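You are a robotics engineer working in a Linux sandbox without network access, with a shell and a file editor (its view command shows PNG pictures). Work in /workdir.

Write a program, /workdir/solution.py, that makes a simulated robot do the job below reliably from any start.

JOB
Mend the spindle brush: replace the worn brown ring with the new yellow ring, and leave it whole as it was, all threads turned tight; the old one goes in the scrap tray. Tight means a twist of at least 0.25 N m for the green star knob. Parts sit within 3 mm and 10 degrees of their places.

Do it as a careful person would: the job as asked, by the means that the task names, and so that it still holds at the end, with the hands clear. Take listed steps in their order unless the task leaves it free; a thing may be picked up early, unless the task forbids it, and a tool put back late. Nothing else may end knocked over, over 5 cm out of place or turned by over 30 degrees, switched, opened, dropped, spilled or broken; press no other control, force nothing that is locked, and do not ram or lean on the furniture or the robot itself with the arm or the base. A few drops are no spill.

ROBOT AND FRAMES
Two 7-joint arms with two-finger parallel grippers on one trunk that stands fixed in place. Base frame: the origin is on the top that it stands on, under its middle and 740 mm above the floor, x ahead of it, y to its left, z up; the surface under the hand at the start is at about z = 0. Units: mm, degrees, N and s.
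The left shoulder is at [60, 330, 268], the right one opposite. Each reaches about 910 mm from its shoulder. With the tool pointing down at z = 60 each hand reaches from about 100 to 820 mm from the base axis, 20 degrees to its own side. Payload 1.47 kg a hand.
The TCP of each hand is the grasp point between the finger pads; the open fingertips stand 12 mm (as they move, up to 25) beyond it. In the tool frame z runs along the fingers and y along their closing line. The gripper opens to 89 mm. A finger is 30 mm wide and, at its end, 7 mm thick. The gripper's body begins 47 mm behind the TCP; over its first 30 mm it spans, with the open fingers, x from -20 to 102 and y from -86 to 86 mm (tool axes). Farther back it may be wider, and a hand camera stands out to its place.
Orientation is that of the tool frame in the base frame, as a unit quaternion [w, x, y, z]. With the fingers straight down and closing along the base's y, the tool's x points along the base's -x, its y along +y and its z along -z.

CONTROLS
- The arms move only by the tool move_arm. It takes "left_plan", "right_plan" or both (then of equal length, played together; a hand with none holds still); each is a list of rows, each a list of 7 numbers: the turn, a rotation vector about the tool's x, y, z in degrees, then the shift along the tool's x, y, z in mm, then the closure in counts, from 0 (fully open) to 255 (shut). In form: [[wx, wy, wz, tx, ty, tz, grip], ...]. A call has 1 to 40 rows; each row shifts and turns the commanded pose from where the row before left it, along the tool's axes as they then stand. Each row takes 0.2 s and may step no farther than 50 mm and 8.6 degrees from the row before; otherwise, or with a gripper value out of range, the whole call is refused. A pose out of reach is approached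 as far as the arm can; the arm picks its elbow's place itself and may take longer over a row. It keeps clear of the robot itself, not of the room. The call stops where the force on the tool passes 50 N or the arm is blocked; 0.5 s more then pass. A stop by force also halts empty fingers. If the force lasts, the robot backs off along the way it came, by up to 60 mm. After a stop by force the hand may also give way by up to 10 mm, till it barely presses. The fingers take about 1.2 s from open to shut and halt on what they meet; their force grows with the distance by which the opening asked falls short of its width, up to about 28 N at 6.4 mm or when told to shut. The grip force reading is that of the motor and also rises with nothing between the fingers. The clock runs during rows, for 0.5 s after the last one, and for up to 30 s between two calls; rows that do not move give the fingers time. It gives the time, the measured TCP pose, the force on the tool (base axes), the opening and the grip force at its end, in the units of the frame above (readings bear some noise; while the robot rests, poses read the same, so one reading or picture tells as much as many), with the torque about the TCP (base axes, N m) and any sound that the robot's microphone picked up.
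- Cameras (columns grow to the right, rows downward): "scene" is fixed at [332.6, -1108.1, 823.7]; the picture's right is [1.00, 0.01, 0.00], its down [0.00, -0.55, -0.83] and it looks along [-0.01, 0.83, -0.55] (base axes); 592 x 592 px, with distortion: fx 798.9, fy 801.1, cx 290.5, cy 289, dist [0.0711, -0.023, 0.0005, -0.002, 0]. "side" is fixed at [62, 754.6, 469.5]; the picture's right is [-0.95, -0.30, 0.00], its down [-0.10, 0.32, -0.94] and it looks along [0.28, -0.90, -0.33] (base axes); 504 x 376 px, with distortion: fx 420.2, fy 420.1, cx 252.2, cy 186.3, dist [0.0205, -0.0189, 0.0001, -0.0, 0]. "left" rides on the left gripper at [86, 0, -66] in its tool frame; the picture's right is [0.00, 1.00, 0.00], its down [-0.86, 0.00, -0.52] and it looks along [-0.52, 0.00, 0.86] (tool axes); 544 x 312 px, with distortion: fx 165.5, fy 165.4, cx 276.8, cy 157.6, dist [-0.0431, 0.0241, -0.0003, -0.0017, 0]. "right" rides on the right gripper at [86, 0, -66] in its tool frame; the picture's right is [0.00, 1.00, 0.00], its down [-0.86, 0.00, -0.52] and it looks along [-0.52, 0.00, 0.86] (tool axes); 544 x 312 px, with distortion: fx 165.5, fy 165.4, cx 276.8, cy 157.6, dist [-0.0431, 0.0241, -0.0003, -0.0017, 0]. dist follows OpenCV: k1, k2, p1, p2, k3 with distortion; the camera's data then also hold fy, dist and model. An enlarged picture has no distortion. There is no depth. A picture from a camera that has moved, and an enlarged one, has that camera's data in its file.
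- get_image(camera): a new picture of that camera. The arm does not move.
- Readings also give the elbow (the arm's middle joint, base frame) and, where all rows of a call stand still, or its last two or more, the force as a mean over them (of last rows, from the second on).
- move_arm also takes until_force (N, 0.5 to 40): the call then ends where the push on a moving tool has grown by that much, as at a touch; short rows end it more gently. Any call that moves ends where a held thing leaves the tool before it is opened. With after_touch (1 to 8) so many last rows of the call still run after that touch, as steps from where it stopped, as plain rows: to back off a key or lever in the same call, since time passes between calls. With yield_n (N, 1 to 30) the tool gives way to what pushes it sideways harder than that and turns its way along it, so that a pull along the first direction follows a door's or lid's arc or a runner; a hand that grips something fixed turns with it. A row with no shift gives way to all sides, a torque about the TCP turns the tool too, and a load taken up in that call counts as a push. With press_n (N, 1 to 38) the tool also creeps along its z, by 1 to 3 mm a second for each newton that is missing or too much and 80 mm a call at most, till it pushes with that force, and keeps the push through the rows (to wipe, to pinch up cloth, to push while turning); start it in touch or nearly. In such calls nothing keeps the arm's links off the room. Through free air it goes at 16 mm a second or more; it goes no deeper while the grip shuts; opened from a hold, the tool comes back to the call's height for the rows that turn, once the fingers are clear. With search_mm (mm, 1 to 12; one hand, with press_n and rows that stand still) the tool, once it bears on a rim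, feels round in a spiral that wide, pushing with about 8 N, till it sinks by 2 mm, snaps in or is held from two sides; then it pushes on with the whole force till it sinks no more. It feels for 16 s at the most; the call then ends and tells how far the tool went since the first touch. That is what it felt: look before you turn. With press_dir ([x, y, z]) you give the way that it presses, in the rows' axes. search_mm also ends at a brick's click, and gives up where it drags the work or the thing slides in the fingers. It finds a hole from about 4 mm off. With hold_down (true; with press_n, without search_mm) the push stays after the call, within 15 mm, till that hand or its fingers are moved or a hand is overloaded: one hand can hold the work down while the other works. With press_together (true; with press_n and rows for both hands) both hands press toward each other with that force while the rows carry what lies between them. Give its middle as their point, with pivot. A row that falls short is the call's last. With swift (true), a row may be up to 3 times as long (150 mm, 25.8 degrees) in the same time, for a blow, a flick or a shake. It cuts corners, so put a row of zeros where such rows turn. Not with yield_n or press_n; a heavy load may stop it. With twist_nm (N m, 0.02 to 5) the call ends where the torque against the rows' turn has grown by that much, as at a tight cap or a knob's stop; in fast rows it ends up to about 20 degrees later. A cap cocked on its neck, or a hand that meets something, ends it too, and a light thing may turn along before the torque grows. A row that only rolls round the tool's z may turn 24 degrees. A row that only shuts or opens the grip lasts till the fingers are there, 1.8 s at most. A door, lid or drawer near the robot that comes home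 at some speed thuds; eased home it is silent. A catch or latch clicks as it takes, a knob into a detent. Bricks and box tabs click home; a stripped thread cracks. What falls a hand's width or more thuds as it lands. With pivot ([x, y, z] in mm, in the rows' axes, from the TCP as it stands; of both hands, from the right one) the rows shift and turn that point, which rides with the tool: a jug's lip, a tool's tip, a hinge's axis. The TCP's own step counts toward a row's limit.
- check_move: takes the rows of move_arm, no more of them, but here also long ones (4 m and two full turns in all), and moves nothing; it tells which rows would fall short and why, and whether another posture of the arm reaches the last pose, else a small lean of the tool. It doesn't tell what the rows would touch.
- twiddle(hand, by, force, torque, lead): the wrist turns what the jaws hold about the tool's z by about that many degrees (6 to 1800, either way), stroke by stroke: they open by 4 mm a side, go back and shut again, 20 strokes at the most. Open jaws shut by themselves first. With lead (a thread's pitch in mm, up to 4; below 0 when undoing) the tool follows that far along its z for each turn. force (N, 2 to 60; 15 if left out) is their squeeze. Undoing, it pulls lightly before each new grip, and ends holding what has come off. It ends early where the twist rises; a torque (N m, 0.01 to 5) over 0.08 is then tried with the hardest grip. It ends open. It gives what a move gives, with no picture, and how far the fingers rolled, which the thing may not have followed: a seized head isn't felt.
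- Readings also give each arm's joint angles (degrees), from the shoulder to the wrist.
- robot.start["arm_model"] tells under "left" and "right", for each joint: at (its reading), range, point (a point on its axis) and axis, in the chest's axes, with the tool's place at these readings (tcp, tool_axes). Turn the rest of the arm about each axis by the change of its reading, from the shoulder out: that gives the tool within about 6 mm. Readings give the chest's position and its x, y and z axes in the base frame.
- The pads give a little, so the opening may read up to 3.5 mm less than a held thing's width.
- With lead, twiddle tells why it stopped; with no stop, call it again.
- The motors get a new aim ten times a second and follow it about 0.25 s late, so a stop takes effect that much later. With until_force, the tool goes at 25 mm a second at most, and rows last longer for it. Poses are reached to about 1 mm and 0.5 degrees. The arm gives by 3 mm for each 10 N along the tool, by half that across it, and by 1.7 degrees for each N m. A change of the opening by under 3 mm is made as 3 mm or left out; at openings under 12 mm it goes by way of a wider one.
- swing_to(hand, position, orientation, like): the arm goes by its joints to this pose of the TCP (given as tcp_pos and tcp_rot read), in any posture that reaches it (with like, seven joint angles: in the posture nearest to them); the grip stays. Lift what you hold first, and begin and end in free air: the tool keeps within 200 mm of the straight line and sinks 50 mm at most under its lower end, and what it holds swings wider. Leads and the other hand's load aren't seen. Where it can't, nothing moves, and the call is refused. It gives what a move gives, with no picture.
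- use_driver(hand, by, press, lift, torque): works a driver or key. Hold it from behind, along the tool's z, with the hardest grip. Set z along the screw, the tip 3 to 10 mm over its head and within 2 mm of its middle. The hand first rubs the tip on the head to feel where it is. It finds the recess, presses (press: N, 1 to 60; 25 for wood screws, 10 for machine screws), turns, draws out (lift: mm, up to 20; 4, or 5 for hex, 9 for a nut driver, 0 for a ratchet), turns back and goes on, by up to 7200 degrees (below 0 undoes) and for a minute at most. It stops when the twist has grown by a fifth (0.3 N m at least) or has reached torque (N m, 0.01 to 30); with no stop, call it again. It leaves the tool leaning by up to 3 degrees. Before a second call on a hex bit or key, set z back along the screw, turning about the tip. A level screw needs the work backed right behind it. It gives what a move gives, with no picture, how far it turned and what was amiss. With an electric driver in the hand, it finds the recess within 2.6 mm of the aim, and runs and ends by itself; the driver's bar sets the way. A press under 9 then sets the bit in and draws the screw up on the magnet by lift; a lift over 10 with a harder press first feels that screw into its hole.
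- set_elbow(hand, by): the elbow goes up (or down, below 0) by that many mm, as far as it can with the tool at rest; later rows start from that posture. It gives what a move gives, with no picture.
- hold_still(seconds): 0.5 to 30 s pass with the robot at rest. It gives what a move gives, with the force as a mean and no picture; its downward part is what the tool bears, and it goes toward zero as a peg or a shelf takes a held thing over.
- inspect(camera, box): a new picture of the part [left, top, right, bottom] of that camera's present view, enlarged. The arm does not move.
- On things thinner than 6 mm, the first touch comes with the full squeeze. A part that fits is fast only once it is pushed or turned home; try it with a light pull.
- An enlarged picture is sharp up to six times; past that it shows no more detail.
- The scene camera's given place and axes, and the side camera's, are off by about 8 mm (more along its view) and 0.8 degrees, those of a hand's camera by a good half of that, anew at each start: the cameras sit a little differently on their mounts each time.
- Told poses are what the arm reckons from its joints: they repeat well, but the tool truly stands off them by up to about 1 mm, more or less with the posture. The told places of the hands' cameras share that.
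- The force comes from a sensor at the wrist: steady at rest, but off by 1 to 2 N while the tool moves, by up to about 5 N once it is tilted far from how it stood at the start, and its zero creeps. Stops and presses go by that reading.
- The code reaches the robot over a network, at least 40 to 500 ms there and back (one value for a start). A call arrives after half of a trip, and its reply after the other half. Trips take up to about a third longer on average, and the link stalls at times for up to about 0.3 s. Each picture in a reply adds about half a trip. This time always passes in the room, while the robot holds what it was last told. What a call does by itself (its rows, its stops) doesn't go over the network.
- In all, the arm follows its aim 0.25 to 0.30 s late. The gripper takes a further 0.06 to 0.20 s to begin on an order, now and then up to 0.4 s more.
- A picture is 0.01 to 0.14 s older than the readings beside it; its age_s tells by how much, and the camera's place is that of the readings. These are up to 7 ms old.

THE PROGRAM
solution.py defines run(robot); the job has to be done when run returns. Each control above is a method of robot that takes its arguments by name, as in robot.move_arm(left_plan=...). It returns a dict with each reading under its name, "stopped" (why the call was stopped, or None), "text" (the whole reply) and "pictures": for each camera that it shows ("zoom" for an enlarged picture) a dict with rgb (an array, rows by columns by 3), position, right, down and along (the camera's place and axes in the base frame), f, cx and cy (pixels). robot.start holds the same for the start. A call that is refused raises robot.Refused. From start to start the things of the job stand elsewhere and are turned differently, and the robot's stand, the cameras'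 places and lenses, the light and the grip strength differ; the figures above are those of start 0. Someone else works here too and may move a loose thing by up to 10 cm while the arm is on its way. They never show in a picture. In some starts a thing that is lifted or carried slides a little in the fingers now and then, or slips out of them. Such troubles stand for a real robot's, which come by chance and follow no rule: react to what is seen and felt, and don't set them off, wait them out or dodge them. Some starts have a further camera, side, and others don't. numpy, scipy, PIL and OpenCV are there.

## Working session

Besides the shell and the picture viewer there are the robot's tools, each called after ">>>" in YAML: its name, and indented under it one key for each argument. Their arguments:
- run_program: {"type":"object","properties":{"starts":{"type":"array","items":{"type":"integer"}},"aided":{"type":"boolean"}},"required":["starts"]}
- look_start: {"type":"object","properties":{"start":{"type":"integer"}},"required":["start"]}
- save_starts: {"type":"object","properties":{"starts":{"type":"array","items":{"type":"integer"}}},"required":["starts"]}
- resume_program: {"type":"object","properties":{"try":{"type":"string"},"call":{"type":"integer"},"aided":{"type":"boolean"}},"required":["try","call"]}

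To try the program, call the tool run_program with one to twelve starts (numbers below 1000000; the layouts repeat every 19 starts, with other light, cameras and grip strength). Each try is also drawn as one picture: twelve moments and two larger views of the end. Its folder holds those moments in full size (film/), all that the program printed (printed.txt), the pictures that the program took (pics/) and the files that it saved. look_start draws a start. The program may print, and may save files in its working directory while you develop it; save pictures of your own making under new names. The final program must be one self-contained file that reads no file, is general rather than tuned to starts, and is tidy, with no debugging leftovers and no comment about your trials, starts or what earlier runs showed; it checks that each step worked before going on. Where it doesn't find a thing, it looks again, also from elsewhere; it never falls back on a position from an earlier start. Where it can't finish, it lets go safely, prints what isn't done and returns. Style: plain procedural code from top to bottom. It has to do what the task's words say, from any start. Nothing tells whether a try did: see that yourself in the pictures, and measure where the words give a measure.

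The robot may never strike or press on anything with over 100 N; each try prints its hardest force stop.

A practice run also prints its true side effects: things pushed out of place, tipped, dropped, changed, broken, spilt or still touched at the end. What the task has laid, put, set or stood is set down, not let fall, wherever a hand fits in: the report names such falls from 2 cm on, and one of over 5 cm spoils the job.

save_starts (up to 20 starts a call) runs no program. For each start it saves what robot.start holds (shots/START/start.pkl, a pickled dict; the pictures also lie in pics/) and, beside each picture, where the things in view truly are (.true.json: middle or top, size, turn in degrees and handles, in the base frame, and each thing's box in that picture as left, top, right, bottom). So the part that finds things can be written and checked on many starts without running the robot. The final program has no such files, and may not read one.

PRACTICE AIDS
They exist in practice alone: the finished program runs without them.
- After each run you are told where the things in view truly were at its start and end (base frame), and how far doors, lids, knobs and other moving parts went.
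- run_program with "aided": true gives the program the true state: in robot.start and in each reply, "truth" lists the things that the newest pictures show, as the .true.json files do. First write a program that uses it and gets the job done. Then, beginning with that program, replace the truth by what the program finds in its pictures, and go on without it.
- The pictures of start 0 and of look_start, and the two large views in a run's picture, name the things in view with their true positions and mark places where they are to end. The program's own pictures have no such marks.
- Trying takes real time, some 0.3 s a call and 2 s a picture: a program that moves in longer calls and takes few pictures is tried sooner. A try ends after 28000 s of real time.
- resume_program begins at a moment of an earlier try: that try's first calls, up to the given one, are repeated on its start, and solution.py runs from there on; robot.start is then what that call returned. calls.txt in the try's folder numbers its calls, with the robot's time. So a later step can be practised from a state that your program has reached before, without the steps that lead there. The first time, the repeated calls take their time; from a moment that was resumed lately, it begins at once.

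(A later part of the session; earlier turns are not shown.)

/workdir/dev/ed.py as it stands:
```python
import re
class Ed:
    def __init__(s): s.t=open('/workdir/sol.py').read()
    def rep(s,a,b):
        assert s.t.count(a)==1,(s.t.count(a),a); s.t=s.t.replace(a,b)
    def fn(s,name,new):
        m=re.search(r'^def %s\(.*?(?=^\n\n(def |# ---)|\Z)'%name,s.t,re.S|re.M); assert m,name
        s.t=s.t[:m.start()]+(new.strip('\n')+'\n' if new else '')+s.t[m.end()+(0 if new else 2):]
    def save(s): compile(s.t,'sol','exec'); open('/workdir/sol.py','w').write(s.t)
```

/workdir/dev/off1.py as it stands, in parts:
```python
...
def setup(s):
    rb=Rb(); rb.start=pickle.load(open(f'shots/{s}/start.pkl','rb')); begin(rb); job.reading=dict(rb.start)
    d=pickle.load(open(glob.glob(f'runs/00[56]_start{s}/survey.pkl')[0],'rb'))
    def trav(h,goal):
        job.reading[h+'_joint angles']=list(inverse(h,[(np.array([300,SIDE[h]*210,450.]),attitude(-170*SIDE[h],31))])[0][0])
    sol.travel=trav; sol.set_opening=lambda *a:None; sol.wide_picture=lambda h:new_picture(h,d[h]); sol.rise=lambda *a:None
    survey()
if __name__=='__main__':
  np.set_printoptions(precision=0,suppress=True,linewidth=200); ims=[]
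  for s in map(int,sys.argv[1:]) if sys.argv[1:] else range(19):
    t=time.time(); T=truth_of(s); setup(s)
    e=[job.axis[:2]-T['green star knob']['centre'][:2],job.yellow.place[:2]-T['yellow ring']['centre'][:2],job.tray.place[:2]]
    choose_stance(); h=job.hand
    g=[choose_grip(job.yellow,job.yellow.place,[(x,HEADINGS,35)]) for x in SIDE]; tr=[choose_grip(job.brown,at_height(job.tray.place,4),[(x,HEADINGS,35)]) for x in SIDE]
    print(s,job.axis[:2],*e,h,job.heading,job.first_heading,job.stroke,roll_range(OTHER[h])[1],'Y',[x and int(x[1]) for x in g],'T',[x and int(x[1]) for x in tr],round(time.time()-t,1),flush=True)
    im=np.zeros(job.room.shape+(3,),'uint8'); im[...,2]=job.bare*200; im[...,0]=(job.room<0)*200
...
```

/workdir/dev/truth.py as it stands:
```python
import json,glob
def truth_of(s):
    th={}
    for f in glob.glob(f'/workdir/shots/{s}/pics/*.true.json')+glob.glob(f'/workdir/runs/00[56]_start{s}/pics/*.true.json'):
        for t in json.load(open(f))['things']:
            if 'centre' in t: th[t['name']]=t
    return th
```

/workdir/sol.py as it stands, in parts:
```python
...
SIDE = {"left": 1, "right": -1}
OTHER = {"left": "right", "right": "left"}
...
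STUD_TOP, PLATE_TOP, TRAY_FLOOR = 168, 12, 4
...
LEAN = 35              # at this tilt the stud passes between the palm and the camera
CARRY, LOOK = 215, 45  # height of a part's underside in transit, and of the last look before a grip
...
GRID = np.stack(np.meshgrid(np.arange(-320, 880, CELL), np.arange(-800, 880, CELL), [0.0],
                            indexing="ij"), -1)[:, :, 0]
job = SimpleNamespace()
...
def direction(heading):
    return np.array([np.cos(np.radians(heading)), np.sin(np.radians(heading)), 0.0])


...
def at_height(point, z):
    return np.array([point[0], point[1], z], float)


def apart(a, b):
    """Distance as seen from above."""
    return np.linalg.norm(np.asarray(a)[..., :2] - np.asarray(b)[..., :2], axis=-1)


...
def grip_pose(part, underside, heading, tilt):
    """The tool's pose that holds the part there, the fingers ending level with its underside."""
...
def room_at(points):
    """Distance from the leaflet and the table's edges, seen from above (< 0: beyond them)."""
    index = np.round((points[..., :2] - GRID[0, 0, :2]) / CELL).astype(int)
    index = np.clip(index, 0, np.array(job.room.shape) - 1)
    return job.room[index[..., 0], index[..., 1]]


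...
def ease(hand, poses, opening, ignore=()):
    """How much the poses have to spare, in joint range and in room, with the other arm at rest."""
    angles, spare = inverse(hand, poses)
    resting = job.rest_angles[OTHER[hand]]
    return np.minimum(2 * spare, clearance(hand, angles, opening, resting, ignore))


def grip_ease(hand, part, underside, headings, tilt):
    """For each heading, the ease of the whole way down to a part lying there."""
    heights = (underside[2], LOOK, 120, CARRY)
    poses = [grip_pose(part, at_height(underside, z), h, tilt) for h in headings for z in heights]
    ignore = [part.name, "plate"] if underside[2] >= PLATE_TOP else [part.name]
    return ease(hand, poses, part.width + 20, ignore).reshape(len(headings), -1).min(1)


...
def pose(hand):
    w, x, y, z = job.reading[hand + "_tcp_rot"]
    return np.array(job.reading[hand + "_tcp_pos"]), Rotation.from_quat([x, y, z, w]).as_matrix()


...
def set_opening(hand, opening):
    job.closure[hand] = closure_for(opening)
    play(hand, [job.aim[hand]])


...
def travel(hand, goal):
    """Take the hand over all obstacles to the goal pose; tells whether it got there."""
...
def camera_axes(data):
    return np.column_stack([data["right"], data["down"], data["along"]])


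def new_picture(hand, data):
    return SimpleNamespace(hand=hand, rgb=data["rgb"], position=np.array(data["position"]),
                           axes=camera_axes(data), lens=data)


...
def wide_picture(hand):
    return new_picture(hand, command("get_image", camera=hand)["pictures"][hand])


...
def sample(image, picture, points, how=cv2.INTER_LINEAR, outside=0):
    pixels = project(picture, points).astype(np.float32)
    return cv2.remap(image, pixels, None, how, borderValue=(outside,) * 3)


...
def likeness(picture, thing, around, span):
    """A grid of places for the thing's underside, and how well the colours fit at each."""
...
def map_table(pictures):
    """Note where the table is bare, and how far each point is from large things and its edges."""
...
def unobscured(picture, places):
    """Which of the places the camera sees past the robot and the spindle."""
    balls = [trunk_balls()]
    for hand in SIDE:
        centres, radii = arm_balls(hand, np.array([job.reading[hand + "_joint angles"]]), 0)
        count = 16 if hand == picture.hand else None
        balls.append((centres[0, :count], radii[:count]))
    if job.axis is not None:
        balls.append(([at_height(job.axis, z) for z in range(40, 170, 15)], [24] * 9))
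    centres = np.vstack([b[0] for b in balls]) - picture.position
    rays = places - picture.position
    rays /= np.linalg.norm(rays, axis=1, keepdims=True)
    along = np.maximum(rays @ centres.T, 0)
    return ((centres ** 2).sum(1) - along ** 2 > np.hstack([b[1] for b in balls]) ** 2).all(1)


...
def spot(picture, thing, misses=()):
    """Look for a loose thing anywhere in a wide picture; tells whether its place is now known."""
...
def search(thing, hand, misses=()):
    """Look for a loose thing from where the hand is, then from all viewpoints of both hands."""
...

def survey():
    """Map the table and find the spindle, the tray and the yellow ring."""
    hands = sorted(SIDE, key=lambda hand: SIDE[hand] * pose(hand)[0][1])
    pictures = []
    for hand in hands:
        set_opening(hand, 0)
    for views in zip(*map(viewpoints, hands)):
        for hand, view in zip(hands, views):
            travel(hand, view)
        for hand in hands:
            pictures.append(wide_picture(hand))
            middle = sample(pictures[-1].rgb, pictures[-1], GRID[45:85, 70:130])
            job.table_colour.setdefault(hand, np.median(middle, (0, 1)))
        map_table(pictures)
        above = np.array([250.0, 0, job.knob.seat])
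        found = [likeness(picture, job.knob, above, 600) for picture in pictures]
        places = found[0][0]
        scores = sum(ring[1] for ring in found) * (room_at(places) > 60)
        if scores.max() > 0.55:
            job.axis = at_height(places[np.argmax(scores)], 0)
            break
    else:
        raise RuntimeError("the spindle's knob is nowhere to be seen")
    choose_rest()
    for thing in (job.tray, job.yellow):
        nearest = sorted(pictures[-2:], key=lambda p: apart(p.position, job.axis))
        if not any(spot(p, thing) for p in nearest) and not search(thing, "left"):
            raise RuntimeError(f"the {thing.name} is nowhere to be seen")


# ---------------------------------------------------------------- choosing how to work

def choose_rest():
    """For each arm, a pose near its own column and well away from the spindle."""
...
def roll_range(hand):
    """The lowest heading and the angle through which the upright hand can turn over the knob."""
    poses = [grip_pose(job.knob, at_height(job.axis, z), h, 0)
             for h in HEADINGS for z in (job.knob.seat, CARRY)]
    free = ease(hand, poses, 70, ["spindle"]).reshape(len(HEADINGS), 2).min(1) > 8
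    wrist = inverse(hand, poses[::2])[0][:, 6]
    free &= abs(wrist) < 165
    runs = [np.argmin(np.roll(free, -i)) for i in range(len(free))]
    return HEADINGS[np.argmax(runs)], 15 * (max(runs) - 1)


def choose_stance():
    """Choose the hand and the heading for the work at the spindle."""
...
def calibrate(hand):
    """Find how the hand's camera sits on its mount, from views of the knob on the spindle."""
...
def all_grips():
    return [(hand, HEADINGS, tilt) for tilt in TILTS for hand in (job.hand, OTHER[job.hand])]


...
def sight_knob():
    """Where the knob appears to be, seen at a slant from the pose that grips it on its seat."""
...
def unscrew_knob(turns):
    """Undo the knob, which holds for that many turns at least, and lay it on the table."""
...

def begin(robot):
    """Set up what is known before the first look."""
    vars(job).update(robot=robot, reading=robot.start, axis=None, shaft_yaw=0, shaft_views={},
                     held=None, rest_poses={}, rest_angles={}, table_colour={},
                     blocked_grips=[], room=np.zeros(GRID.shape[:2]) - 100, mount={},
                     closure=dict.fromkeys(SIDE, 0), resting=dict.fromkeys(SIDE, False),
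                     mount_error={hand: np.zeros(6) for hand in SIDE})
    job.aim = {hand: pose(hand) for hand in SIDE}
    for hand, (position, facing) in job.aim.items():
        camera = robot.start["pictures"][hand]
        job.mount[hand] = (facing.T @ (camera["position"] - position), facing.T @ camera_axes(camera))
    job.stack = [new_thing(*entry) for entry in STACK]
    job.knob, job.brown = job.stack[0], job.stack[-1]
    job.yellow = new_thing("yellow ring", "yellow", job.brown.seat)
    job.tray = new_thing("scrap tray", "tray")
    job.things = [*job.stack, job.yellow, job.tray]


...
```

```bash
cd /workdir && grep -n "put_on yellow" -A40 runs/014_start21/log.txt | grep -v "likeness\|> rest\|< measure" | cut -c1-170 | head -50; cat dev/probe.py | head -80; cat dev/e12.py | head -60
```

```text
380: 348.4  > put_on yellow ring
381- 348.4   > take yellow ring 
382- 348.4    < choose_grip yellow ring [ 111.  -226.5    0. ] ((right,_,35),(right,_,35),(left,_,35),(right,_,15)) = (right,-75,35) 
384- 355.5    . 168 sw r [ 110.3 -223.9  242.2] F [ 0.6 -0.2 -0.3] Mz -0.04 w 68.4 J 82 -45 4 152 -9 106 160 
385- 357.3    . 169 mo r [ 110.3 -224.1   71.8] F [ 0.2 -0.4 -0.3] Mz 0.0 w 74.3 J 81 -25 5 171 -10 68 167 
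386- 357.3    . 170 inspect
388- 357.3     < fit_edges pic yellow [ 114.  -226.5    0. ] 5 0 = ([ 113.5 -225.5    0. ],-41.00,0.80) 
390- 357.3    < choose_grip yellow ring [ 113.5 -225.5    0. ] ((right,[109.8 199.8 289.8 379.8],35),(right,[-75],35)) = (right,289.75,35) 
391- 358.9    . 171 mo r [ 113.  -222.3   56.8] F [ 0.4 -0.2 -0.3] Mz -0.02 w 74.3 J 82 -22 6 172 -12 63 166 
392- 360.9     . 172 mo r [ 112.7 -222.3   26.6] F [ 0.5 -0.4 -0.5] Mz -0.02 w 74.3 J 80 -13 7 172 -15 54 169 
393- 360.9    < lower right [ 112.6 -223.    27. ] _ 8 = -0.36 
394- 363.0    . 173 mo r [ 112.7 -222.3   26.8] F [ 0.7 -0.3  0.1] Mz -0.03 w 56.0 J 80 -13 7 172 -15 54 168 
395- 366.8    . 174 mo r [ 112.6 -223.5  242.8] F [ 0.1 -0.2 -0.7] Mz 0.0 w 56.0 J 83 -46 6 153 -10 106 156 
396- 366.8   > slide_on 0
398- 366.8    REFUSED 174 swing_to it found no way there; nothing moved
399- 366.8    REFUSED 174 swing_to it found no way there; nothing moved
400- 369.9    . 175 sw r [ 113.8 -199.5  236.6] F [ 0.8 -0.4 -0.5] Mz -0.06 w 56.0 J 64 -41 7 149 0 101 81 
401- 372.3    . 176 sw r [ 138.9 -168.2  234.6] F [ 0.5 -0.7 -0.7] Mz -0.05 w 56.0 J 50 -34 4 146 8 97 8 
402- 376.1    . 177 sw r [ 268.2 -147.7  241.6] F [ 0.2 -0.6 -0.5] Mz -0.04 w 56.0 J 20 -22 -1 138 25 88 -137 
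403- 376.1     . 178 inspect
404- 376.1     < fit_edges pic yellow [ 265.4 -146.1  214.8] 6 = ([ 264.7 -146.6  214.8],-1.00,0.80) 
405- 376.1    < check_seat_in_hand 150 = True 
406- 377.8    . 179 mo r [ 225.5 -121.5  227.4] F [ 0.4 -0.4 -0.2] Mz -0.01 w 56.0 J 23 -28 3 146 30 85 -134 
407- 378.8    . 180 mo r [ 225.6 -122.2  207.5] F [ 0.5 -0.3 -0.3] Mz 0.01 w 56.0 J 23 -26 3 148 30 82 -136 
408- 383.6     . 181 mo r [ 225.5 -122.   108.1] F [ 0.5 -0.5  0.1] Mz -0.01 w 56.0 J 25 -14 4 155 34 64 -145 
409- 383.6    < lower right [ 225.6 -122.   107.8] _ 8 = 0.30 
410- 385.4     . 182 mo r [ 225.9 -121.9  102.8] F [ 0.2 -0.3  0.8] Mz 0.0 w 56.0 J 25 -13 4 156 35 62 -145 stopped in row 5 (right hand): the force on the tool changed b
411- 386.7     . 183 mo r [ 226.  -121.9  102.8] F [ 0.2 -0.5  0.7] Mz 0.0 w 56.0 J 25 -13 4 156 35 62 -145 stopped in row 3 (right hand): the force on the tool changed b
412- 386.7    < lower right [ 225.6 -122.    96.8] _ 5 = 6.00 
413- 388.3    . 184 mo r [ 226.  -121.9  102.8] F [ 0.2 -0.2  0. ] Mz 0.0 w 74.3 J 25 -13 4 156 35 62 -145 
414- 391.1    . 185 mo r [ 225.4 -121.5  242.7] F [ 0.5 -0.3  0. ] Mz 0.0 w 74.3 J 24 -28 2 144 29 87 -132 
415- 391.1   < slide_on = True 
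416- 391.1  > put_on lower spacer
417- 391.1   > take lower spacer 
418- 391.1    < choose_grip lower spacer [ 304. -296.    0.] ((right,_,35),(right,_,35),(left,_,35),(right,_,15)) = (right,75,35) 
420- 393.2    . 186 sw r [ 302.9 -300.9  244.4] F [ 0.5  0.1 -0.2] Mz 0.04 w 74.3 J -24 -50 -2 159 34 80 -108 


def run(robot):
    import pickle, re
    begin(robot)
    job.stack=[]; job.things=[]
    job.room[:] = 1000
    rng = np.random.default_rng(int(abs(robot.start['left_tcp_pos'][0])*10))
    out = []
    def rows_to(cur, poses, grip):
        p, R = cur; plan = []
        for q, S in poses:
            plan.append([*Rotation.from_matrix(R.T @ S).as_rotvec(degrees=True).tolist(), *(R.T @ (q - p)).tolist(), grip])
            p, R = q, S
        return plan
    for hand, s in SIDE.items(): set_opening(hand, 75)
    for hand, s in SIDE.items():
        o = OTHER[hand]
        for turn, opening in ((0, 75), (45, 48), (75, 75)):
            travel(hand, (np.array([340., 330 * s, 450]), attitude(0, 0)))
            travel(o, (np.array([60, -330 * s, 450]) + 280 * direction(-s * turn), attitude(-s * turn, 0)))
            travel(hand, (np.array([380., 60 * s, 400]), attitude(-40 * s, 0)))
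            set_opening(hand, opening)
            cur = pose(hand); now = np.array(job.reading[hand + '_joint angles'])
            n = 0
            while n < 110:
                kind = rng.choice(3, p=[.45, .3, .25])
                centre = np.array([(60, -330 * s, 0), (60, 330 * s, 0), (0, 0, 0)][kind], float)
                b = s * [rng.uniform(10, 95), rng.uniform(-110, 30), rng.uniform(-50, 100)][kind]
                z = rng.choice([27, 27, 72, 130, 180, 243, 320]); tilt = rng.choice([0, 35, 35, 50]); h = rng.uniform(-180, 180)
                poses = [(at_height(centre + d * direction(b), z), attitude(h, tilt)) for d in np.linspace(290, 45, 36)]
                J, spare = inverse(hand, poses)
                if spare[:8].min() < 5: continue
                t, f = forward(hand, np.linspace(now, J[0], 5)[1:-1])[:2]
                r = robot.check_move(**{hand + '_plan': rows_to(cur, list(zip(t, f)) + poses, job.closure[hand])})
                out.append(dict(hand=hand, kind=kind, z=z, tilt=tilt, h=h, poses=poses, J=J, spare=spare, opening=opening, other=job.reading[o + '_joint angles'], text=r['text']))
                n += 1
    pickle.dump((out, robot.start['arm_model'], robot.start['chest position']), open('probe.pkl', 'wb'))
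exec(open('dev/ed.py').read()); e=Ed()
e.fn('choose_grip','''
def choose_grip(part, place, options):
    """Of the options (hand, headings, tilt), the first if it has room there, else a roomy one."""
    best, grip, enough = 2, None, 4.5
    for hand, headings, tilt in options:
        eases = np.minimum(grip_ease(hand, part, place, headings, tilt), 15)
        for tried, blocked in job.blocked_grips:
            if apart(tried, place) < 15 and blocked[::2] == (hand, tilt):
                eases[abs(wrap(headings - blocked[1])) < 10] = 0
        if eases.max() > best:
            wrist = inverse(hand, [grip_pose(part, place, h, tilt) for h in headings])[0][:, 6]
            turn = abs(wrist - job.reading[hand + "_joint angles"][6])
            merit = (eases - 2) * (1 - turn / 600)
            best, grip = eases.max(), (hand, headings[np.argmax(merit)], tilt)
        if best > enough:
            break
        enough = 12
    return grip
''')
e.fn('travel','''
def travel(hand, goal):
    """Take the hand over all obstacles to the goal pose; tells whether it got there."""
    rise(hand)
    job.resting[hand] = False
    for choice in (0, 1, 3):
        for way in routes(hand, goal)[choice:choice + 1]:
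            if all(swing(hand, start, end) for start, end in zip(way, way[1:])):
                return True
    return False
''')
e.fn('rest','''
def rest(hand):
    if job.rest_poses and not job.resting[hand]:
        job.resting[hand] = travel(hand, job.rest_poses[hand])
''')
e.fn('reach','''
def reach(hand, goal):
    """Travel to the goal pose, once the other arm has made way; tells whether it got there."""
    rest(OTHER[hand])
    return travel(hand, goal)
''')
e.rep("""            if ease(looker, [view], 89)[0] > 0:
                reach(looker, view)
                if spot""","""            if ease(looker, [view], 89)[0] > 0 and reach(looker, view):
                if spot""")
e.rep("""        free = ease(hand, views, 75) > 10
        if not free.any():
            continue
        index = np.argmax(np.where(free, merit, -999))
        reach(hand, views[index])
        if not pictures:
            set_opening(hand, 75)
        pictures.append(close_up(hand, seat + [0, 0, 15], 80 if pictures else 110))
        used.append(HEADINGS[index])
""","""        free = ease(hand, views, 75) > 12
        for index in [i for i in np.argsort(-merit, kind="stable") if free[i]][:5:2]:
            if reach(hand, views[index]):
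                if not pictures:
                    set_opening(hand, 75)
```

```bash
cd /workdir && cat dev/cover.py; cat > dev/t12.py <<'EOF'
import sys; sys.path.insert(0,'/workdir'); sys.path.insert(0,'/workdir/dev')
from off1 import *
np.set_printoptions(precision=0,suppress=True,linewidth=250)
s=int(sys.argv[1]); setup(s); choose_stance(); print('layout',s,job.axis,job.hand,job.heading,'yellow',job.yellow.place,'tray',job.tray.place)
print(job.robot.start['arm_model']['right']['range'])
ys=range(-340,-100,20); print('     ',*['%7d'%y for y in ys])
for x in range(40,260,20):
    row=[]
    for y in ys:
        p=np.array([x,y,0.]); job.yellow.place=p
        if apart(p,(60,-330))<90: row.append('      .'); continue
        r=[(grip_ease(h,job.yellow,p,H,t).max(),h[0],t) for h,H,t in all_grips()]
        b=max(r); row.append('%3.0f%s%2d '%(min(99,b[0]),b[1],b[2]))
    print('%5d'%x,*row,flush=True)
EOF
python3 dev/t12.py 2 > /tmp/o2 & python3 dev/t12.py 11 > /tmp/o11; wait; cat /tmp/o2 /tmp/o11; nproc
```

```text
exec(open('dev/off1.py').read().split("if __name__")[0])
o=[]
for s in map(int,sys.argv[1:]):
    setup(s); y0=job.yellow.place
    xs=np.arange(-60,460,25); ys=np.arange(-460,620,25); im=np.zeros((len(xs),len(ys),3),'uint8')
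    for i,x in enumerate(xs):
        for k,h in enumerate(SIDE):
          for tilt in (35,0):
            poses=[grip_pose(job.yellow,np.array([x,y,z]),hd,tilt) for y in ys for hd in HEADINGS[::2] for z in (0,60,130,215)]
            e=ease(h,poses,75,['yellow ring']).reshape(len(ys),12,4).min(2).max(1)
            im[i,:,k]=np.maximum(im[i,:,k],np.where(e>7,255,np.where(e>2,130,0)))
    im=cv2.resize(im[::-1,::-1],None,fx=12,fy=12,interpolation=0)
    px=lambda p:(int((ys[-1]-p[1])/25*12+6),int((xs[-1]-p[0])/25*12+6))
    for p,r in ((job.axis,62),(y0,27),(job.tray.place,65),((60,330),63),((60,-330),63),((0,0),48)): cv2.circle(im,px(p),int(r*12/25),(80,160,255),2)
    o.append(im)
Image.fromarray(np.vstack([np.hstack(o[:len(o)//2]),np.hstack(o[len(o)//2:])])).save('/tmp/a.png')
layout 2 [ 222. -127.    0.] left -150 yellow [ 111. -237.    0.] tray [250. 154.   0.]
[[-175.0, 175.0], [-116.0, 118.0], [-175.0, 175.0], [-3.0, 181.0], [-175.0, 175.0], [-95.0, 178.0], [-175.0, 175.0]]
         -340    -320    -300    -280    -260    -240    -220    -200    -180    -160    -140    -120
   40       .       .       .       .       .  -0r35    4r35   14r35   16r35   25r35   16r15   15r15 
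   60       .       .       .       .       .  -1r35    3r35   11r35   19r35   22r35   18r35   18r15 
   80       .       .       .       .       .  -1r35    4r35   14r35   20r35   18r35   22r35   17l15 
  100       .       .       .       .       .  -0r35    5r35   16r35   17r35   19r35   22r35   16r15 
  120       .       .       .       .  -0r35    3r35    9r35   14r35   10r50   13r50   17r35   15r35 
  140       .       .       .   0l62    2r35    8r35    7r50    3r15    5r50    9r50   14r50   16r50 
  160   2l62    1r35    2r35    4r35    7r35   11r35    1r35   -2l 0   -3l15   -4l35    1l62    3r50 
  180   8r35    8r35    9r35   14r35   18r35   10r35    4r50   -7l15   -8l35   -9l50   -8l50   -9r50 
  200  18r35   18r35   17r35   20r35   19r35   11r50    6r50   -2r50   -9r50  -10r62  -10r62  -10r62 
  220  30l62   23l62   28l50   31l50   25r35   16r35   14r50    5r50   -9r50  -10r62  -11r62  -16r62 
  240  42l50   41l62   38l50   37l50   26r35   24r35   16r50   13r50   -0r62  -10r62  -10r62  -10r62 
layout 11 [219.  71.   0.] right 150 yellow [ 118. -198.    0.] tray [250. 364.   0.]
[[-175.0, 175.0], [-116.0, 118.0], [-175.0, 175.0], [-3.0, 181.0], [-175.0, 175.0], [-95.0, 178.0], [-175.0, 175.0]]
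         -340    -320    -300    -280    -260    -240    -220    -200    -180    -160    -140    -120
   40       .       .       .       .       .  -0r35    4r35   14r35   20r35   25r35   20r35   17r50 
   60       .       .       .       .       .  -1r35    3r35   11r35   19r35   22r35   27r35   24r35 
   80       .       .       .       .       .  -0l62    4r35   14r35   20r35   25r35   27r35   30l50 
  100       .       .       .       .       .   2l62    5l62   17r35   19r35   23l50   28r35   38l50 
  120       .       .       .       .   3l62    5l62   16l62   24l62   28l62   33l50   38l62   47l35 
  140       .       .       .  10l62   14l62   22l62   33l62   41l62   47l62   43l62   49l50   57l35 
  160  12l62   21l62   30l62   29l62   29l62   31l50   41l62   47l62   50l50   57l50   59l50   65l35 
  180  21l62   28l62   32l62   39l50   40l50   45l50   54l50   59l50   67l50   57l50   63l35   64l35 
  200  31l62   36l62   44l62   50l50   54l50   54l50   61l50   56l50   55l35   65l35   77l35   68l15 
  220  44l62   47l62   56l50   61l50   61l50   61l50   61l50   68l35   71l35   76l35   76l35   64l35 
  240  54l62   54l62   54l62   55l50   56l50   57l35   58l50   68l35   68l35   68l35   64l35   65l15 
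2
```

```bash
cd /workdir && cat > dev/e13.py <<'EOF'
exec(open('dev/ed.py').read()); e=Ed()
e.rep('''                           axes=camera_axes(data), lens=data)''','''                           axes=camera_axes(data), lens=data, reading=job.reading)''')
e.rep('''np.array([job.reading[hand + "_joint angles"]]), 0)
        count''','''np.array([picture.reading[hand + "_joint angles"]]), 0)
        count''')
e.fn('survey','''
def survey():
    """Look over the table until the spindle is found; returns the pictures."""
    hands = sorted(SIDE, key=lambda hand: SIDE[hand] * pose(hand)[0][1])
    pictures = []
    for hand in hands:
        set_opening(hand, 0)
    for views in zip(*map(viewpoints, hands)):
        for hand, view in zip(hands, views):
            travel(hand, view)
        for hand in hands:
            pictures.append(wide_picture(hand))
            middle = sample(pictures[-1].rgb, pictures[-1], GRID[45:85, 70:130])
            job.table_colour.setdefault(hand, np.median(middle, (0, 1)))
        map_table(pictures)
        above = np.array([250.0, 0, job.knob.seat])
        found = [likeness(picture, job.knob, above, 600) for picture in pictures]
        places = found[0][0]
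        scores = sum(ring[1] for ring in found) * (room_at(places) > 60)
        if scores.max() > 0.55:
            job.axis = at_height(places[np.argmax(scores)], 0)
            return pictures
    raise RuntimeError("the spindle's knob is nowhere to be seen")


def find_loose_things(pictures):
    """Place the tray and the yellow ring by the survey's pictures, or else search for them."""
    map_table(pictures)
    nearest = sorted(pictures[-2:], key=lambda picture: apart(picture.position, job.axis))
    for thing in (job.tray, job.yellow):
        if not any(spot(picture, thing) for picture in nearest) and not search(thing, "left"):
            raise RuntimeError(f"the {thing.name} is nowhere to be seen")
''')
e.rep('''reshape(len(HEADINGS), 2).min(1) > 8''','''reshape(len(HEADINGS), 2).min(1) > 6''')
e.fn('choose_stance','''
def choose_stance(hands):
    """Choose one of the hands, and its heading, for the work at the spindle."""
    ring, best = job.yellow, 0
    way = ((ring.seat, 0), (150, 0), (CARRY, 0), (CARRY, 50))
    for hand in hands:
        poses = [grip_pose(ring, at_height(job.axis, z) - back * direction(h), h, LEAN)
                 for h in HEADINGS for z, back in way]
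        eases = ease(hand, poses, 75, ["spindle"]).reshape(len(HEADINGS), -1).min(1)
        first, stroke = roll_range(hand)
        to_tray = grip_ease(hand, job.brown, at_height(job.tray.place, TRAY_FLOOR), HEADINGS, LEAN)
        to_ring = grip_ease(hand, ring, ring.place, HEADINGS, LEAN)
        merit = min(eases.max(), 35) + stroke / 20
        merit += 8 * (to_tray.max() > 2) + 8 * (to_ring.max() > 3)
        if eases.max() > 4 and stroke >= 60 and merit > best:
            best, job.hand, job.heading = merit, hand, HEADINGS[np.argmax(eases)]
            job.first_heading, job.stroke = first, stroke
    if not best:
        raise RuntimeError("neither arm has room to work at the spindle")
''')
e.rep('''def begin(robot):''','''def prepare():
    """Find the things, choose the working hand and measure where the spindle stands."""
    pictures = survey()
    choose_rest()
    find_loose_things(pictures)
    choose_stance(SIDE)
    calibrate(OTHER[job.hand])
    calibrate(job.hand)
    # With the cameras' mounts known, the same pictures give better places.
    find_loose_things(pictures)
    choose_stance([job.hand])
    for part in job.stack:
        part.place, part.mounted = at_height(job.axis, part.seat), True
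    job.knob_axis = job.axis
    job.knob_sight = sight_knob()


def begin(robot):''')
e.rep('''        survey()
        choose_stance()
        calibrate(OTHER[job.hand])
        calibrate(job.hand)
        for part in job.stack:
            part.place, part.mounted = at_height(job.axis, part.seat), True
        job.knob_axis = job.axis
        job.knob_sight = sight_knob()
        unscrew_knob(5)''','''        prepare()
        unscrew_knob(5)''')
e.save()
EOF
python3 dev/e13.py && sed -i 's/^    survey()$/    p=survey(); choose_rest(); find_loose_things(p)/; s/choose_stance()/choose_stance(SIDE)/' dev/off1.py dev/t11.py dev/t12.py && python3 dev/off1.py 9 2 5 && cat dev/build.sh && sh dev/build.sh
```

```text
9 [171. 230.] [-2.  0.] [ 4. -2.] [204. 514.] left -165 -105 120 -15 Y [-150, -150] T [-30, None] 1.8
2 [ 222. -127.] [-1. -7.] [ -3. -12.] [250. 154.] left -150 135 315 315 Y [None, None] T [-120, -165] 1.7
5 [225. 182.] [2. 2.] [0. 4.] [253. 468.] left -150 165 315 105 Y [150, 150] T [-45, None] 1.8
cd /workdir; cat sol.py dev/hooks.py "$@" > solution.py; python3 -c "import ast;ast.parse(open('solution.py').read())"
```

>>> run_program:
  starts: [43,44,47,49,40,31,32,33]

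```text
start 43: the program ran to its end; ended at 717 s after 374 calls; force stops 0; side effects: none; picture: runs/017_start43/film.png
truly, at the start (base frame, mm): black ring middle [223.0, 180.0, 32.0], turned -90.0 degrees; red spacer middle [223.0, 180.0, 45.0], turned -90.0 degrees; black ring middle [223.0, 180.0, 58.0], turned -90.0 degrees; red spacer middle [223.0, 180.0, 71.0], turned -90.0 degrees; yellow ring middle [83.0, 137.0, 8.0], turned -30.0 degrees; red spacer middle [223.0, 180.0, 97.0], turned -90.0 degrees; white ring middle [223.0, 180.0, 110.0], turned -90.0 degrees; red spacer middle [223.0, 180.0, 123.0], turned -90.0 degrees; white ring middle [223.0, 180.0, 136.0], turned -90.0 degrees; silver flange middle [223.0, 180.0, 149.0], turned -90.0 degrees; green star knob middle [223.0, 180.0, 164.0], turned -90.0 degrees; worn brown ring middle [223.0, 180.0, 84.0], turned -90.0 degrees; brush scrap top [250.0, 465.0, 4.0], turned -87.0 degrees; leaflet middle [567.0, 202.0, 133.0], turned -107.0 degrees; scrap tray middle [250.0, 465.0, 15.0], turned -87.0 degrees
truly, at the end (base frame, mm): black ring middle [223.0, 180.0, 32.0], turned -90.0 degrees; red spacer middle [223.0, 180.0, 45.0], turned -90.0 degrees; black ring middle [223.0, 180.0, 58.0], turned -90.0 degrees; red spacer middle [223.0, 180.0, 71.0], turned -90.0 degrees; yellow ring middle [223.0, 180.0, 84.0], turned 180.0 degrees; red spacer middle [224.0, 180.0, 97.0], turned -89.0 degrees; white ring middle [223.0, 180.0, 110.0], turned -90.0 degrees; red spacer middle [224.0, 179.0, 123.0], turned -90.0 degrees; white ring middle [223.0, 180.0, 136.0], turned -90.0 degrees; silver flange middle [223.0, 181.0, 149.0], turned -105.0 degrees; green star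 knob middle [223.0, 180.0, 164.0], turned 52.0 degrees; worn brown ring middle [255.0, 465.0, 12.0], turned 30.0 degrees; brush scrap top [250.0, 465.0, 4.0], turned -87.0 degrees
The brush is mended and the worn ring is in the scrap tray.

start 44: the program ran to its end; ended at 685 s after 353 calls; force stops 0; side effects: none; picture: runs/017_start44/film.png
truly, at the start (base frame, mm): black ring middle [223.0, 180.0, 32.0], turned -90.0 degrees; red spacer middle [223.0, 180.0, 45.0], turned -90.0 degrees; black ring middle [223.0, 180.0, 58.0], turned -90.0 degrees; red spacer middle [223.0, 180.0, 71.0], turned -90.0 degrees; yellow ring middle [56.0, 108.0, 8.0], turned 105.0 degrees; red spacer middle [223.0, 180.0, 97.0], turned -90.0 degrees; white ring middle [223.0, 180.0, 110.0], turned -90.0 degrees; red spacer middle [223.0, 180.0, 123.0], turned -90.0 degrees; white ring middle [223.0, 180.0, 136.0], turned -90.0 degrees; silver flange middle [223.0, 180.0, 149.0], turned -90.0 degrees; green star knob middle [223.0, 180.0, 164.0], turned -90.0 degrees; worn brown ring middle [223.0, 180.0, 84.0], turned -90.0 degrees; brush scrap top [250.0, 465.0, 4.0], turned -87.0 degrees; leaflet middle [484.0, 70.0, 133.0], turned -80.0 degrees
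truly, at the end (base frame, mm): black ring middle [223.0, 180.0, 32.0], turned -90.0 degrees; red spacer middle [223.0, 180.0, 45.0], turned -90.0 degrees; black ring middle [223.0, 180.0, 58.0], turned -90.0 degrees; red spacer middle [223.0, 180.0, 71.0], turned -90.0 degrees; yellow ring middle [223.0, 180.0, 84.0], turned -180.0 degrees; red spacer middle [223.0, 179.0, 97.0], turned -105.0 degrees; white ring middle [223.0, 180.0, 110.0], turned -90.0 degrees; red spacer middle [224.0, 180.0, 123.0], turned -90.0 degrees; white ring middle [223.0, 180.0, 136.0], turned -90.0 degrees; silver flange middle [223.0, 181.0, 149.0], turned -105.0 degrees; green star knob middle [223.0, 180.0, 164.0], turned 20.0 degrees; worn brown ring middle [255.0, 465.0, 12.0], turned 30.0 degrees; brush scrap top [250.0, 465.0, 4.0], turned -87.0 degrees
The brush is mended and the worn ring is in the scrap tray.

start 47: the program ran to its end; ended at 848 s after 469 calls; force stops 0; side effects: none; picture: runs/017_start47/film.png
truly, at the start (base frame, mm): black ring middle [173.0, 230.0, 32.0], turned -90.0 degrees; red spacer middle [173.0, 230.0, 45.0], turned -90.0 degrees; black ring middle [173.0, 230.0, 58.0], turned -90.0 degrees; red spacer middle [173.0, 230.0, 71.0], turned -90.0 degrees; yellow ring middle [68.0, 80.0, 8.0], turned 96.0 degrees; red spacer middle [173.0, 230.0, 97.0], turned -90.0 degrees; white ring middle [173.0, 230.0, 110.0], turned -90.0 degrees; red spacer middle [173.0, 230.0, 123.0], turned -90.0 degrees; white ring middle [173.0, 230.0, 136.0], turned -90.0 degrees; silver flange middle [173.0, 230.0, 149.0], turned -90.0 degrees; green star knob middle [173.0, 230.0, 164.0], turned -90.0 degrees; worn brown ring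 middle [173.0, 230.0, 84.0], turned -90.0 degrees; brush scrap top [200.0, 515.0, 4.0], turned -87.0 degrees; scrap tray middle [200.0, 515.0, 15.0], turned -87.0 degrees; leaflet middle [535.0, 117.0, 133.0], turned -89.0 degrees
truly, at the end (base frame, mm): black ring middle [173.0, 230.0, 32.0], turned -90.0 degrees; red spacer middle [173.0, 230.0, 45.0], turned -90.0 degrees; black ring middle [173.0, 230.0, 58.0], turned -90.0 degrees; red spacer middle [173.0, 229.0, 71.0], turned -90.0 degrees; yellow ring middle [173.0, 230.0, 84.0], turned 90.0 degrees; red spacer middle [174.0, 230.0, 97.0], turned -106.0 degrees; white ring middle [173.0, 230.0, 110.0], turned -90.0 degrees; red spacer middle [173.0, 230.0, 123.0], turned -105.0 degrees; white ring middle [173.0, 230.0, 136.0], turned -90.0 degrees; silver flange middle [173.0, 230.0, 149.0], turned -100.0 degrees; green star knob middle [173.0, 230.0, 164.0], turned 19.0 degrees; worn brown ring middle [205.0, 515.0, 12.0], turned 45.0 degrees; brush scrap top [200.0, 515.0, 4.0], turned -87.0 degrees
The brush is mended and the worn ring is in the scrap tray.

start 49: the program ran to its end; ended at 753 s after 367 calls; force stops 0; side effects: none; picture: runs/017_start49/film.png
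truly, at the start (base frame, mm): black ring middle [223.0, 80.0, 32.0], turned -90.0 degrees; black ring middle [223.0, 80.0, 58.0], turned -90.0 degrees; yellow ring middle [122.0, -191.0, 8.0], turned -108.0 degrees; white ring middle [223.0, 80.0, 110.0], turned -90.0 degrees; white ring middle [223.0, 80.0, 136.0], turned -90.0 degrees; silver flange middle [223.0, 80.0, 149.0], turned -90.0 degrees; green star knob middle [223.0, 80.0, 164.0], turned -90.0 degrees; worn brown ring middle [223.0, 80.0, 84.0], turned -90.0 degrees; brush scrap top [250.0, 365.0, 4.0], turned -87.0 degrees; leaflet middle [498.0, -34.0, 133.0], turned -87.0 degrees
truly, at the end (base frame, mm): black ring middle [223.0, 80.0, 32.0], turned -90.0 degrees; black ring middle [223.0, 80.0, 58.0], turned -90.0 degrees; yellow ring middle [223.0, 80.0, 84.0], turned -90.0 degrees; red spacer middle [223.0, 80.0, 97.0], turned -15.0 degrees; white ring middle [223.0, 80.0, 110.0], turned -90.0 degrees; red spacer middle [223.0, 80.0, 123.0], turned -90.0 degrees; white ring middle [223.0, 80.0, 136.0], turned -89.0 degrees; silver flange middle [223.0, 80.0, 149.0], turned -105.0 degrees; green star knob middle [223.0, 80.0, 164.0], turned 123.0 degrees; worn brown ring middle [251.0, 369.0, 12.0], turned -45.0 degrees; brush scrap top [250.0, 365.0, 4.0], turned -87.0 degrees
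The brush is mended and the worn ring is in the scrap tray.

start 40: the program ran to its end; ended at 707 s after 345 calls; force stops 0; side effects: none; picture: runs/017_start40/film.png
truly, at the start (base frame, mm): black ring middle [223.0, -120.0, 32.0], turned -90.0 degrees; black ring middle [223.0, -120.0, 58.0], turned -90.0 degrees; yellow ring middle [114.0, -225.0, 8.0], turned 139.0 degrees; white ring middle [223.0, -120.0, 110.0], turned -90.0 degrees; white ring middle [223.0, -120.0, 136.0], turned -90.0 degrees; silver flange middle [223.0, -120.0, 149.0], turned -90.0 degrees; green star knob middle [223.0, -120.0, 164.0], turned -90.0 degrees; worn brown ring middle [223.0, -120.0, 84.0], turned -90.0 degrees; brush scrap top [250.0, 165.0, 4.0], turned -87.0 degrees; leaflet middle [505.0, 7.0, 133.0], turned -70.0 degrees; scrap tray middle [250.0, 165.0, 15.0], turned -87.0 degrees
truly, at the end (base frame, mm): black ring middle [223.0, -120.0, 32.0], turned -90.0 degrees; black ring middle [223.0, -120.0, 58.0], turned -90.0 degrees; yellow ring middle [223.0, -120.0, 84.0], turned 1.0 degrees; white ring middle [223.0, -120.0, 110.0], turned -90.0 degrees; white ring middle [223.0, -120.0, 136.0], turned -90.0 degrees; silver flange middle [222.0, -119.0, 149.0], turned -75.0 degrees; green star knob middle [223.0, -120.0, 164.0], turned 129.0 degrees; worn brown ring middle [247.0, 166.0, 12.0], turned -90.0 degrees; brush scrap top [250.0, 165.0, 4.0], turned -87.0 degrees
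The brush is mended and the worn ring is in the scrap tray.

start 31: the program ran to its end; ended at 708 s after 337 calls; force stops 0; side effects: none; picture: runs/017_start31/film.png
truly, at the start (base frame, mm): black ring middle [223.0, 80.0, 32.0], turned -90.0 degrees; red spacer middle [223.0, 80.0, 45.0], turned -90.0 degrees; black ring middle [223.0, 80.0, 58.0], turned -90.0 degrees; red spacer middle [223.0, 80.0, 71.0], turned -90.0 degrees; yellow ring middle [378.0, 14.0, 8.0], turned 179.0 degrees; red spacer middle [223.0, 80.0, 97.0], turned -90.0 degrees; white ring middle [223.0, 80.0, 110.0], turned -90.0 degrees; red spacer middle [223.0, 80.0, 123.0], turned -90.0 degrees; white ring middle [223.0, 80.0, 136.0], turned -90.0 degrees; silver flange middle [223.0, 80.0, 149.0], turned -90.0 degrees; green star knob middle [223.0, 80.0, 164.0], turned -90.0 degrees; worn brown ring middle [223.0, 80.0, 84.0], turned -90.0 degrees; brush scrap top [250.0, 365.0, 4.0], turned -87.0 degrees; leaflet middle [575.0, 97.0, 133.0], turned -104.0 degrees
truly, at the end (base frame, mm): black ring middle [223.0, 80.0, 32.0], turned -90.0 degrees; red spacer middle [223.0, 80.0, 45.0], turned -90.0 degrees; black ring middle [223.0, 80.0, 58.0], turned -90.0 degrees; red spacer middle [223.0, 80.0, 71.0], turned -90.0 degrees; yellow ring middle [223.0, 80.0, 84.0], turned 180.0 degrees; red spacer middle [223.0, 79.0, 97.0], turned -90.0 degrees; white ring middle [223.0, 80.0, 110.0], turned -90.0 degrees; red spacer middle [224.0, 80.0, 123.0], turned -90.0 degrees; white ring middle [223.0, 80.0, 136.0], turned -90.0 degrees; silver flange middle [223.0, 80.0, 149.0], turned -105.0 degrees; green star knob middle [223.0, 80.0, 164.0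], turned 118.0 degrees; worn brown ring middle [249.0, 369.0, 12.0], turned -45.0 degrees; brush scrap top [250.0, 365.0, 4.0], turned -87.0 degrees
The brush is mended and the worn ring is in the scrap tray.

start 32: the program ran to its end; ended at 479 s after 248 calls; force stops 0; side effects: none; picture: runs/017_start32/film.png
truly, at the start (base frame, mm): black ring middle [285.0, 252.0, 32.0], turned -135.0 degrees; red spacer middle [285.0, 252.0, 45.0], turned -135.0 degrees; black ring middle [285.0, 252.0, 58.0], turned -135.0 degrees; red spacer middle [285.0, 252.0, 71.0], turned -135.0 degrees; yellow ring middle [79.0, 93.0, 8.0], turned 31.0 degrees; red spacer middle [285.0, 252.0, 97.0], turned -135.0 degrees; white ring middle [285.0, 252.0, 110.0], turned -135.0 degrees; red spacer middle [285.0, 252.0, 123.0], turned -135.0 degrees; white ring middle [285.0, 252.0, 136.0], turned -135.0 degrees; silver flange middle [285.0, 252.0, 149.0], turned -135.0 degrees; green star knob middle [285.0, 252.0, 164.0], turned -135.0 degrees; worn brown ring middle [285.0, 252.0, 84.0], turned -135.0 degrees; brush scrap top [506.0, 435.0, 4.0], turned -132.0 degrees; leaflet middle [395.0, 37.0, 133.0], turned -138.0 degrees
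truly, at the end (base frame, mm): black ring middle [285.0, 252.0, 32.0], turned -135.0 degrees; red spacer middle [285.0, 252.0, 45.0], turned -135.0 degrees; black ring middle [285.0, 252.0, 58.0], turned -135.0 degrees; red spacer middle [285.0, 252.0, 71.0], turned -135.0 degrees; yellow ring middle [285.0, 252.0, 84.0], turned -45.0 degrees; red spacer middle [285.0, 252.0, 97.0], turned -135.0 degrees; white ring middle [285.0, 252.0, 110.0], turned -135.0 degrees; red spacer middle [146.0, 377.0, 5.0], turned -76.0 degrees; white ring middle [185.0, 136.0, 8.0], turned 165.0 degrees; silver flange middle [279.0, 375.0, 5.0], turned 45.0 degrees; green star knob middle [400.0, 304.0, 10.0], turned -86.0 degrees; worn brown ring middle [505.0, 438.0, 12.0], turned -120.0 degrees; brush scrap top [507.0, 435.0, 4.0], turned -132.0 degrees; scrap tray middle [507.0, 435.0, 15.0], turned -132.0 degrees; leaflet middle [395.0, 37.0, 133.0], turned -138.0 degrees
Stopped: there is no room to grip the upper spacer.
Not done: the brush is not whole; the knob is not tight.

start 33: the program ran to its end; ended at 597 s after 278 calls; force stops 0; side effects: none; picture: runs/017_start33/film.png
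truly, at the start (base frame, mm): black ring middle [223.0, 180.0, 32.0], turned -90.0 degrees; black ring middle [223.0, 180.0, 58.0], turned -90.0 degrees; yellow ring middle [71.0, 178.0, 8.0], turned -21.0 degrees; white ring middle [223.0, 180.0, 110.0], turned -90.0 degrees; white ring middle [223.0, 180.0, 136.0], turned -90.0 degrees; silver flange middle [223.0, 180.0, 149.0], turned -90.0 degrees; green star knob middle [223.0, 180.0, 164.0], turned -90.0 degrees; worn brown ring middle [223.0, 180.0, 84.0], turned -90.0 degrees; brush scrap top [250.0, 465.0, 4.0], turned -87.0 degrees; leaflet middle [523.0, 103.0, 133.0], turned -73.0 degrees; scrap tray middle [250.0, 465.0, 15.0], turned -87.0 degrees
truly, at the end (base frame, mm): black ring middle [223.0, 180.0, 32.0], turned -90.0 degrees; black ring middle [223.0, 180.0, 58.0], turned -90.0 degrees; yellow ring middle [223.0, 180.0, 84.0], turned -180.0 degrees; white ring middle [223.0, 180.0, 109.0], turned -90.0 degrees; white ring middle [223.0, 180.0, 135.0], turned -90.0 degrees; silver flange middle [145.0, 276.0, 5.0], turned -65.0 degrees; green star knob middle [328.0, 110.0, 10.0], turned -86.0 degrees; worn brown ring middle [253.0, 462.0, 12.0], turned 30.0 degrees; brush scrap top [250.0, 465.0, 4.0], turned -87.0 degrees; scrap tray middle [250.0, 465.0, 15.0], turned -87.0 degrees; leaflet middle [523.0, 103.0, 133.0], turned -73.0 degrees
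Stopped: there is no room to grip the flange.
Not done: the brush is not whole; the knob is not tight.
```

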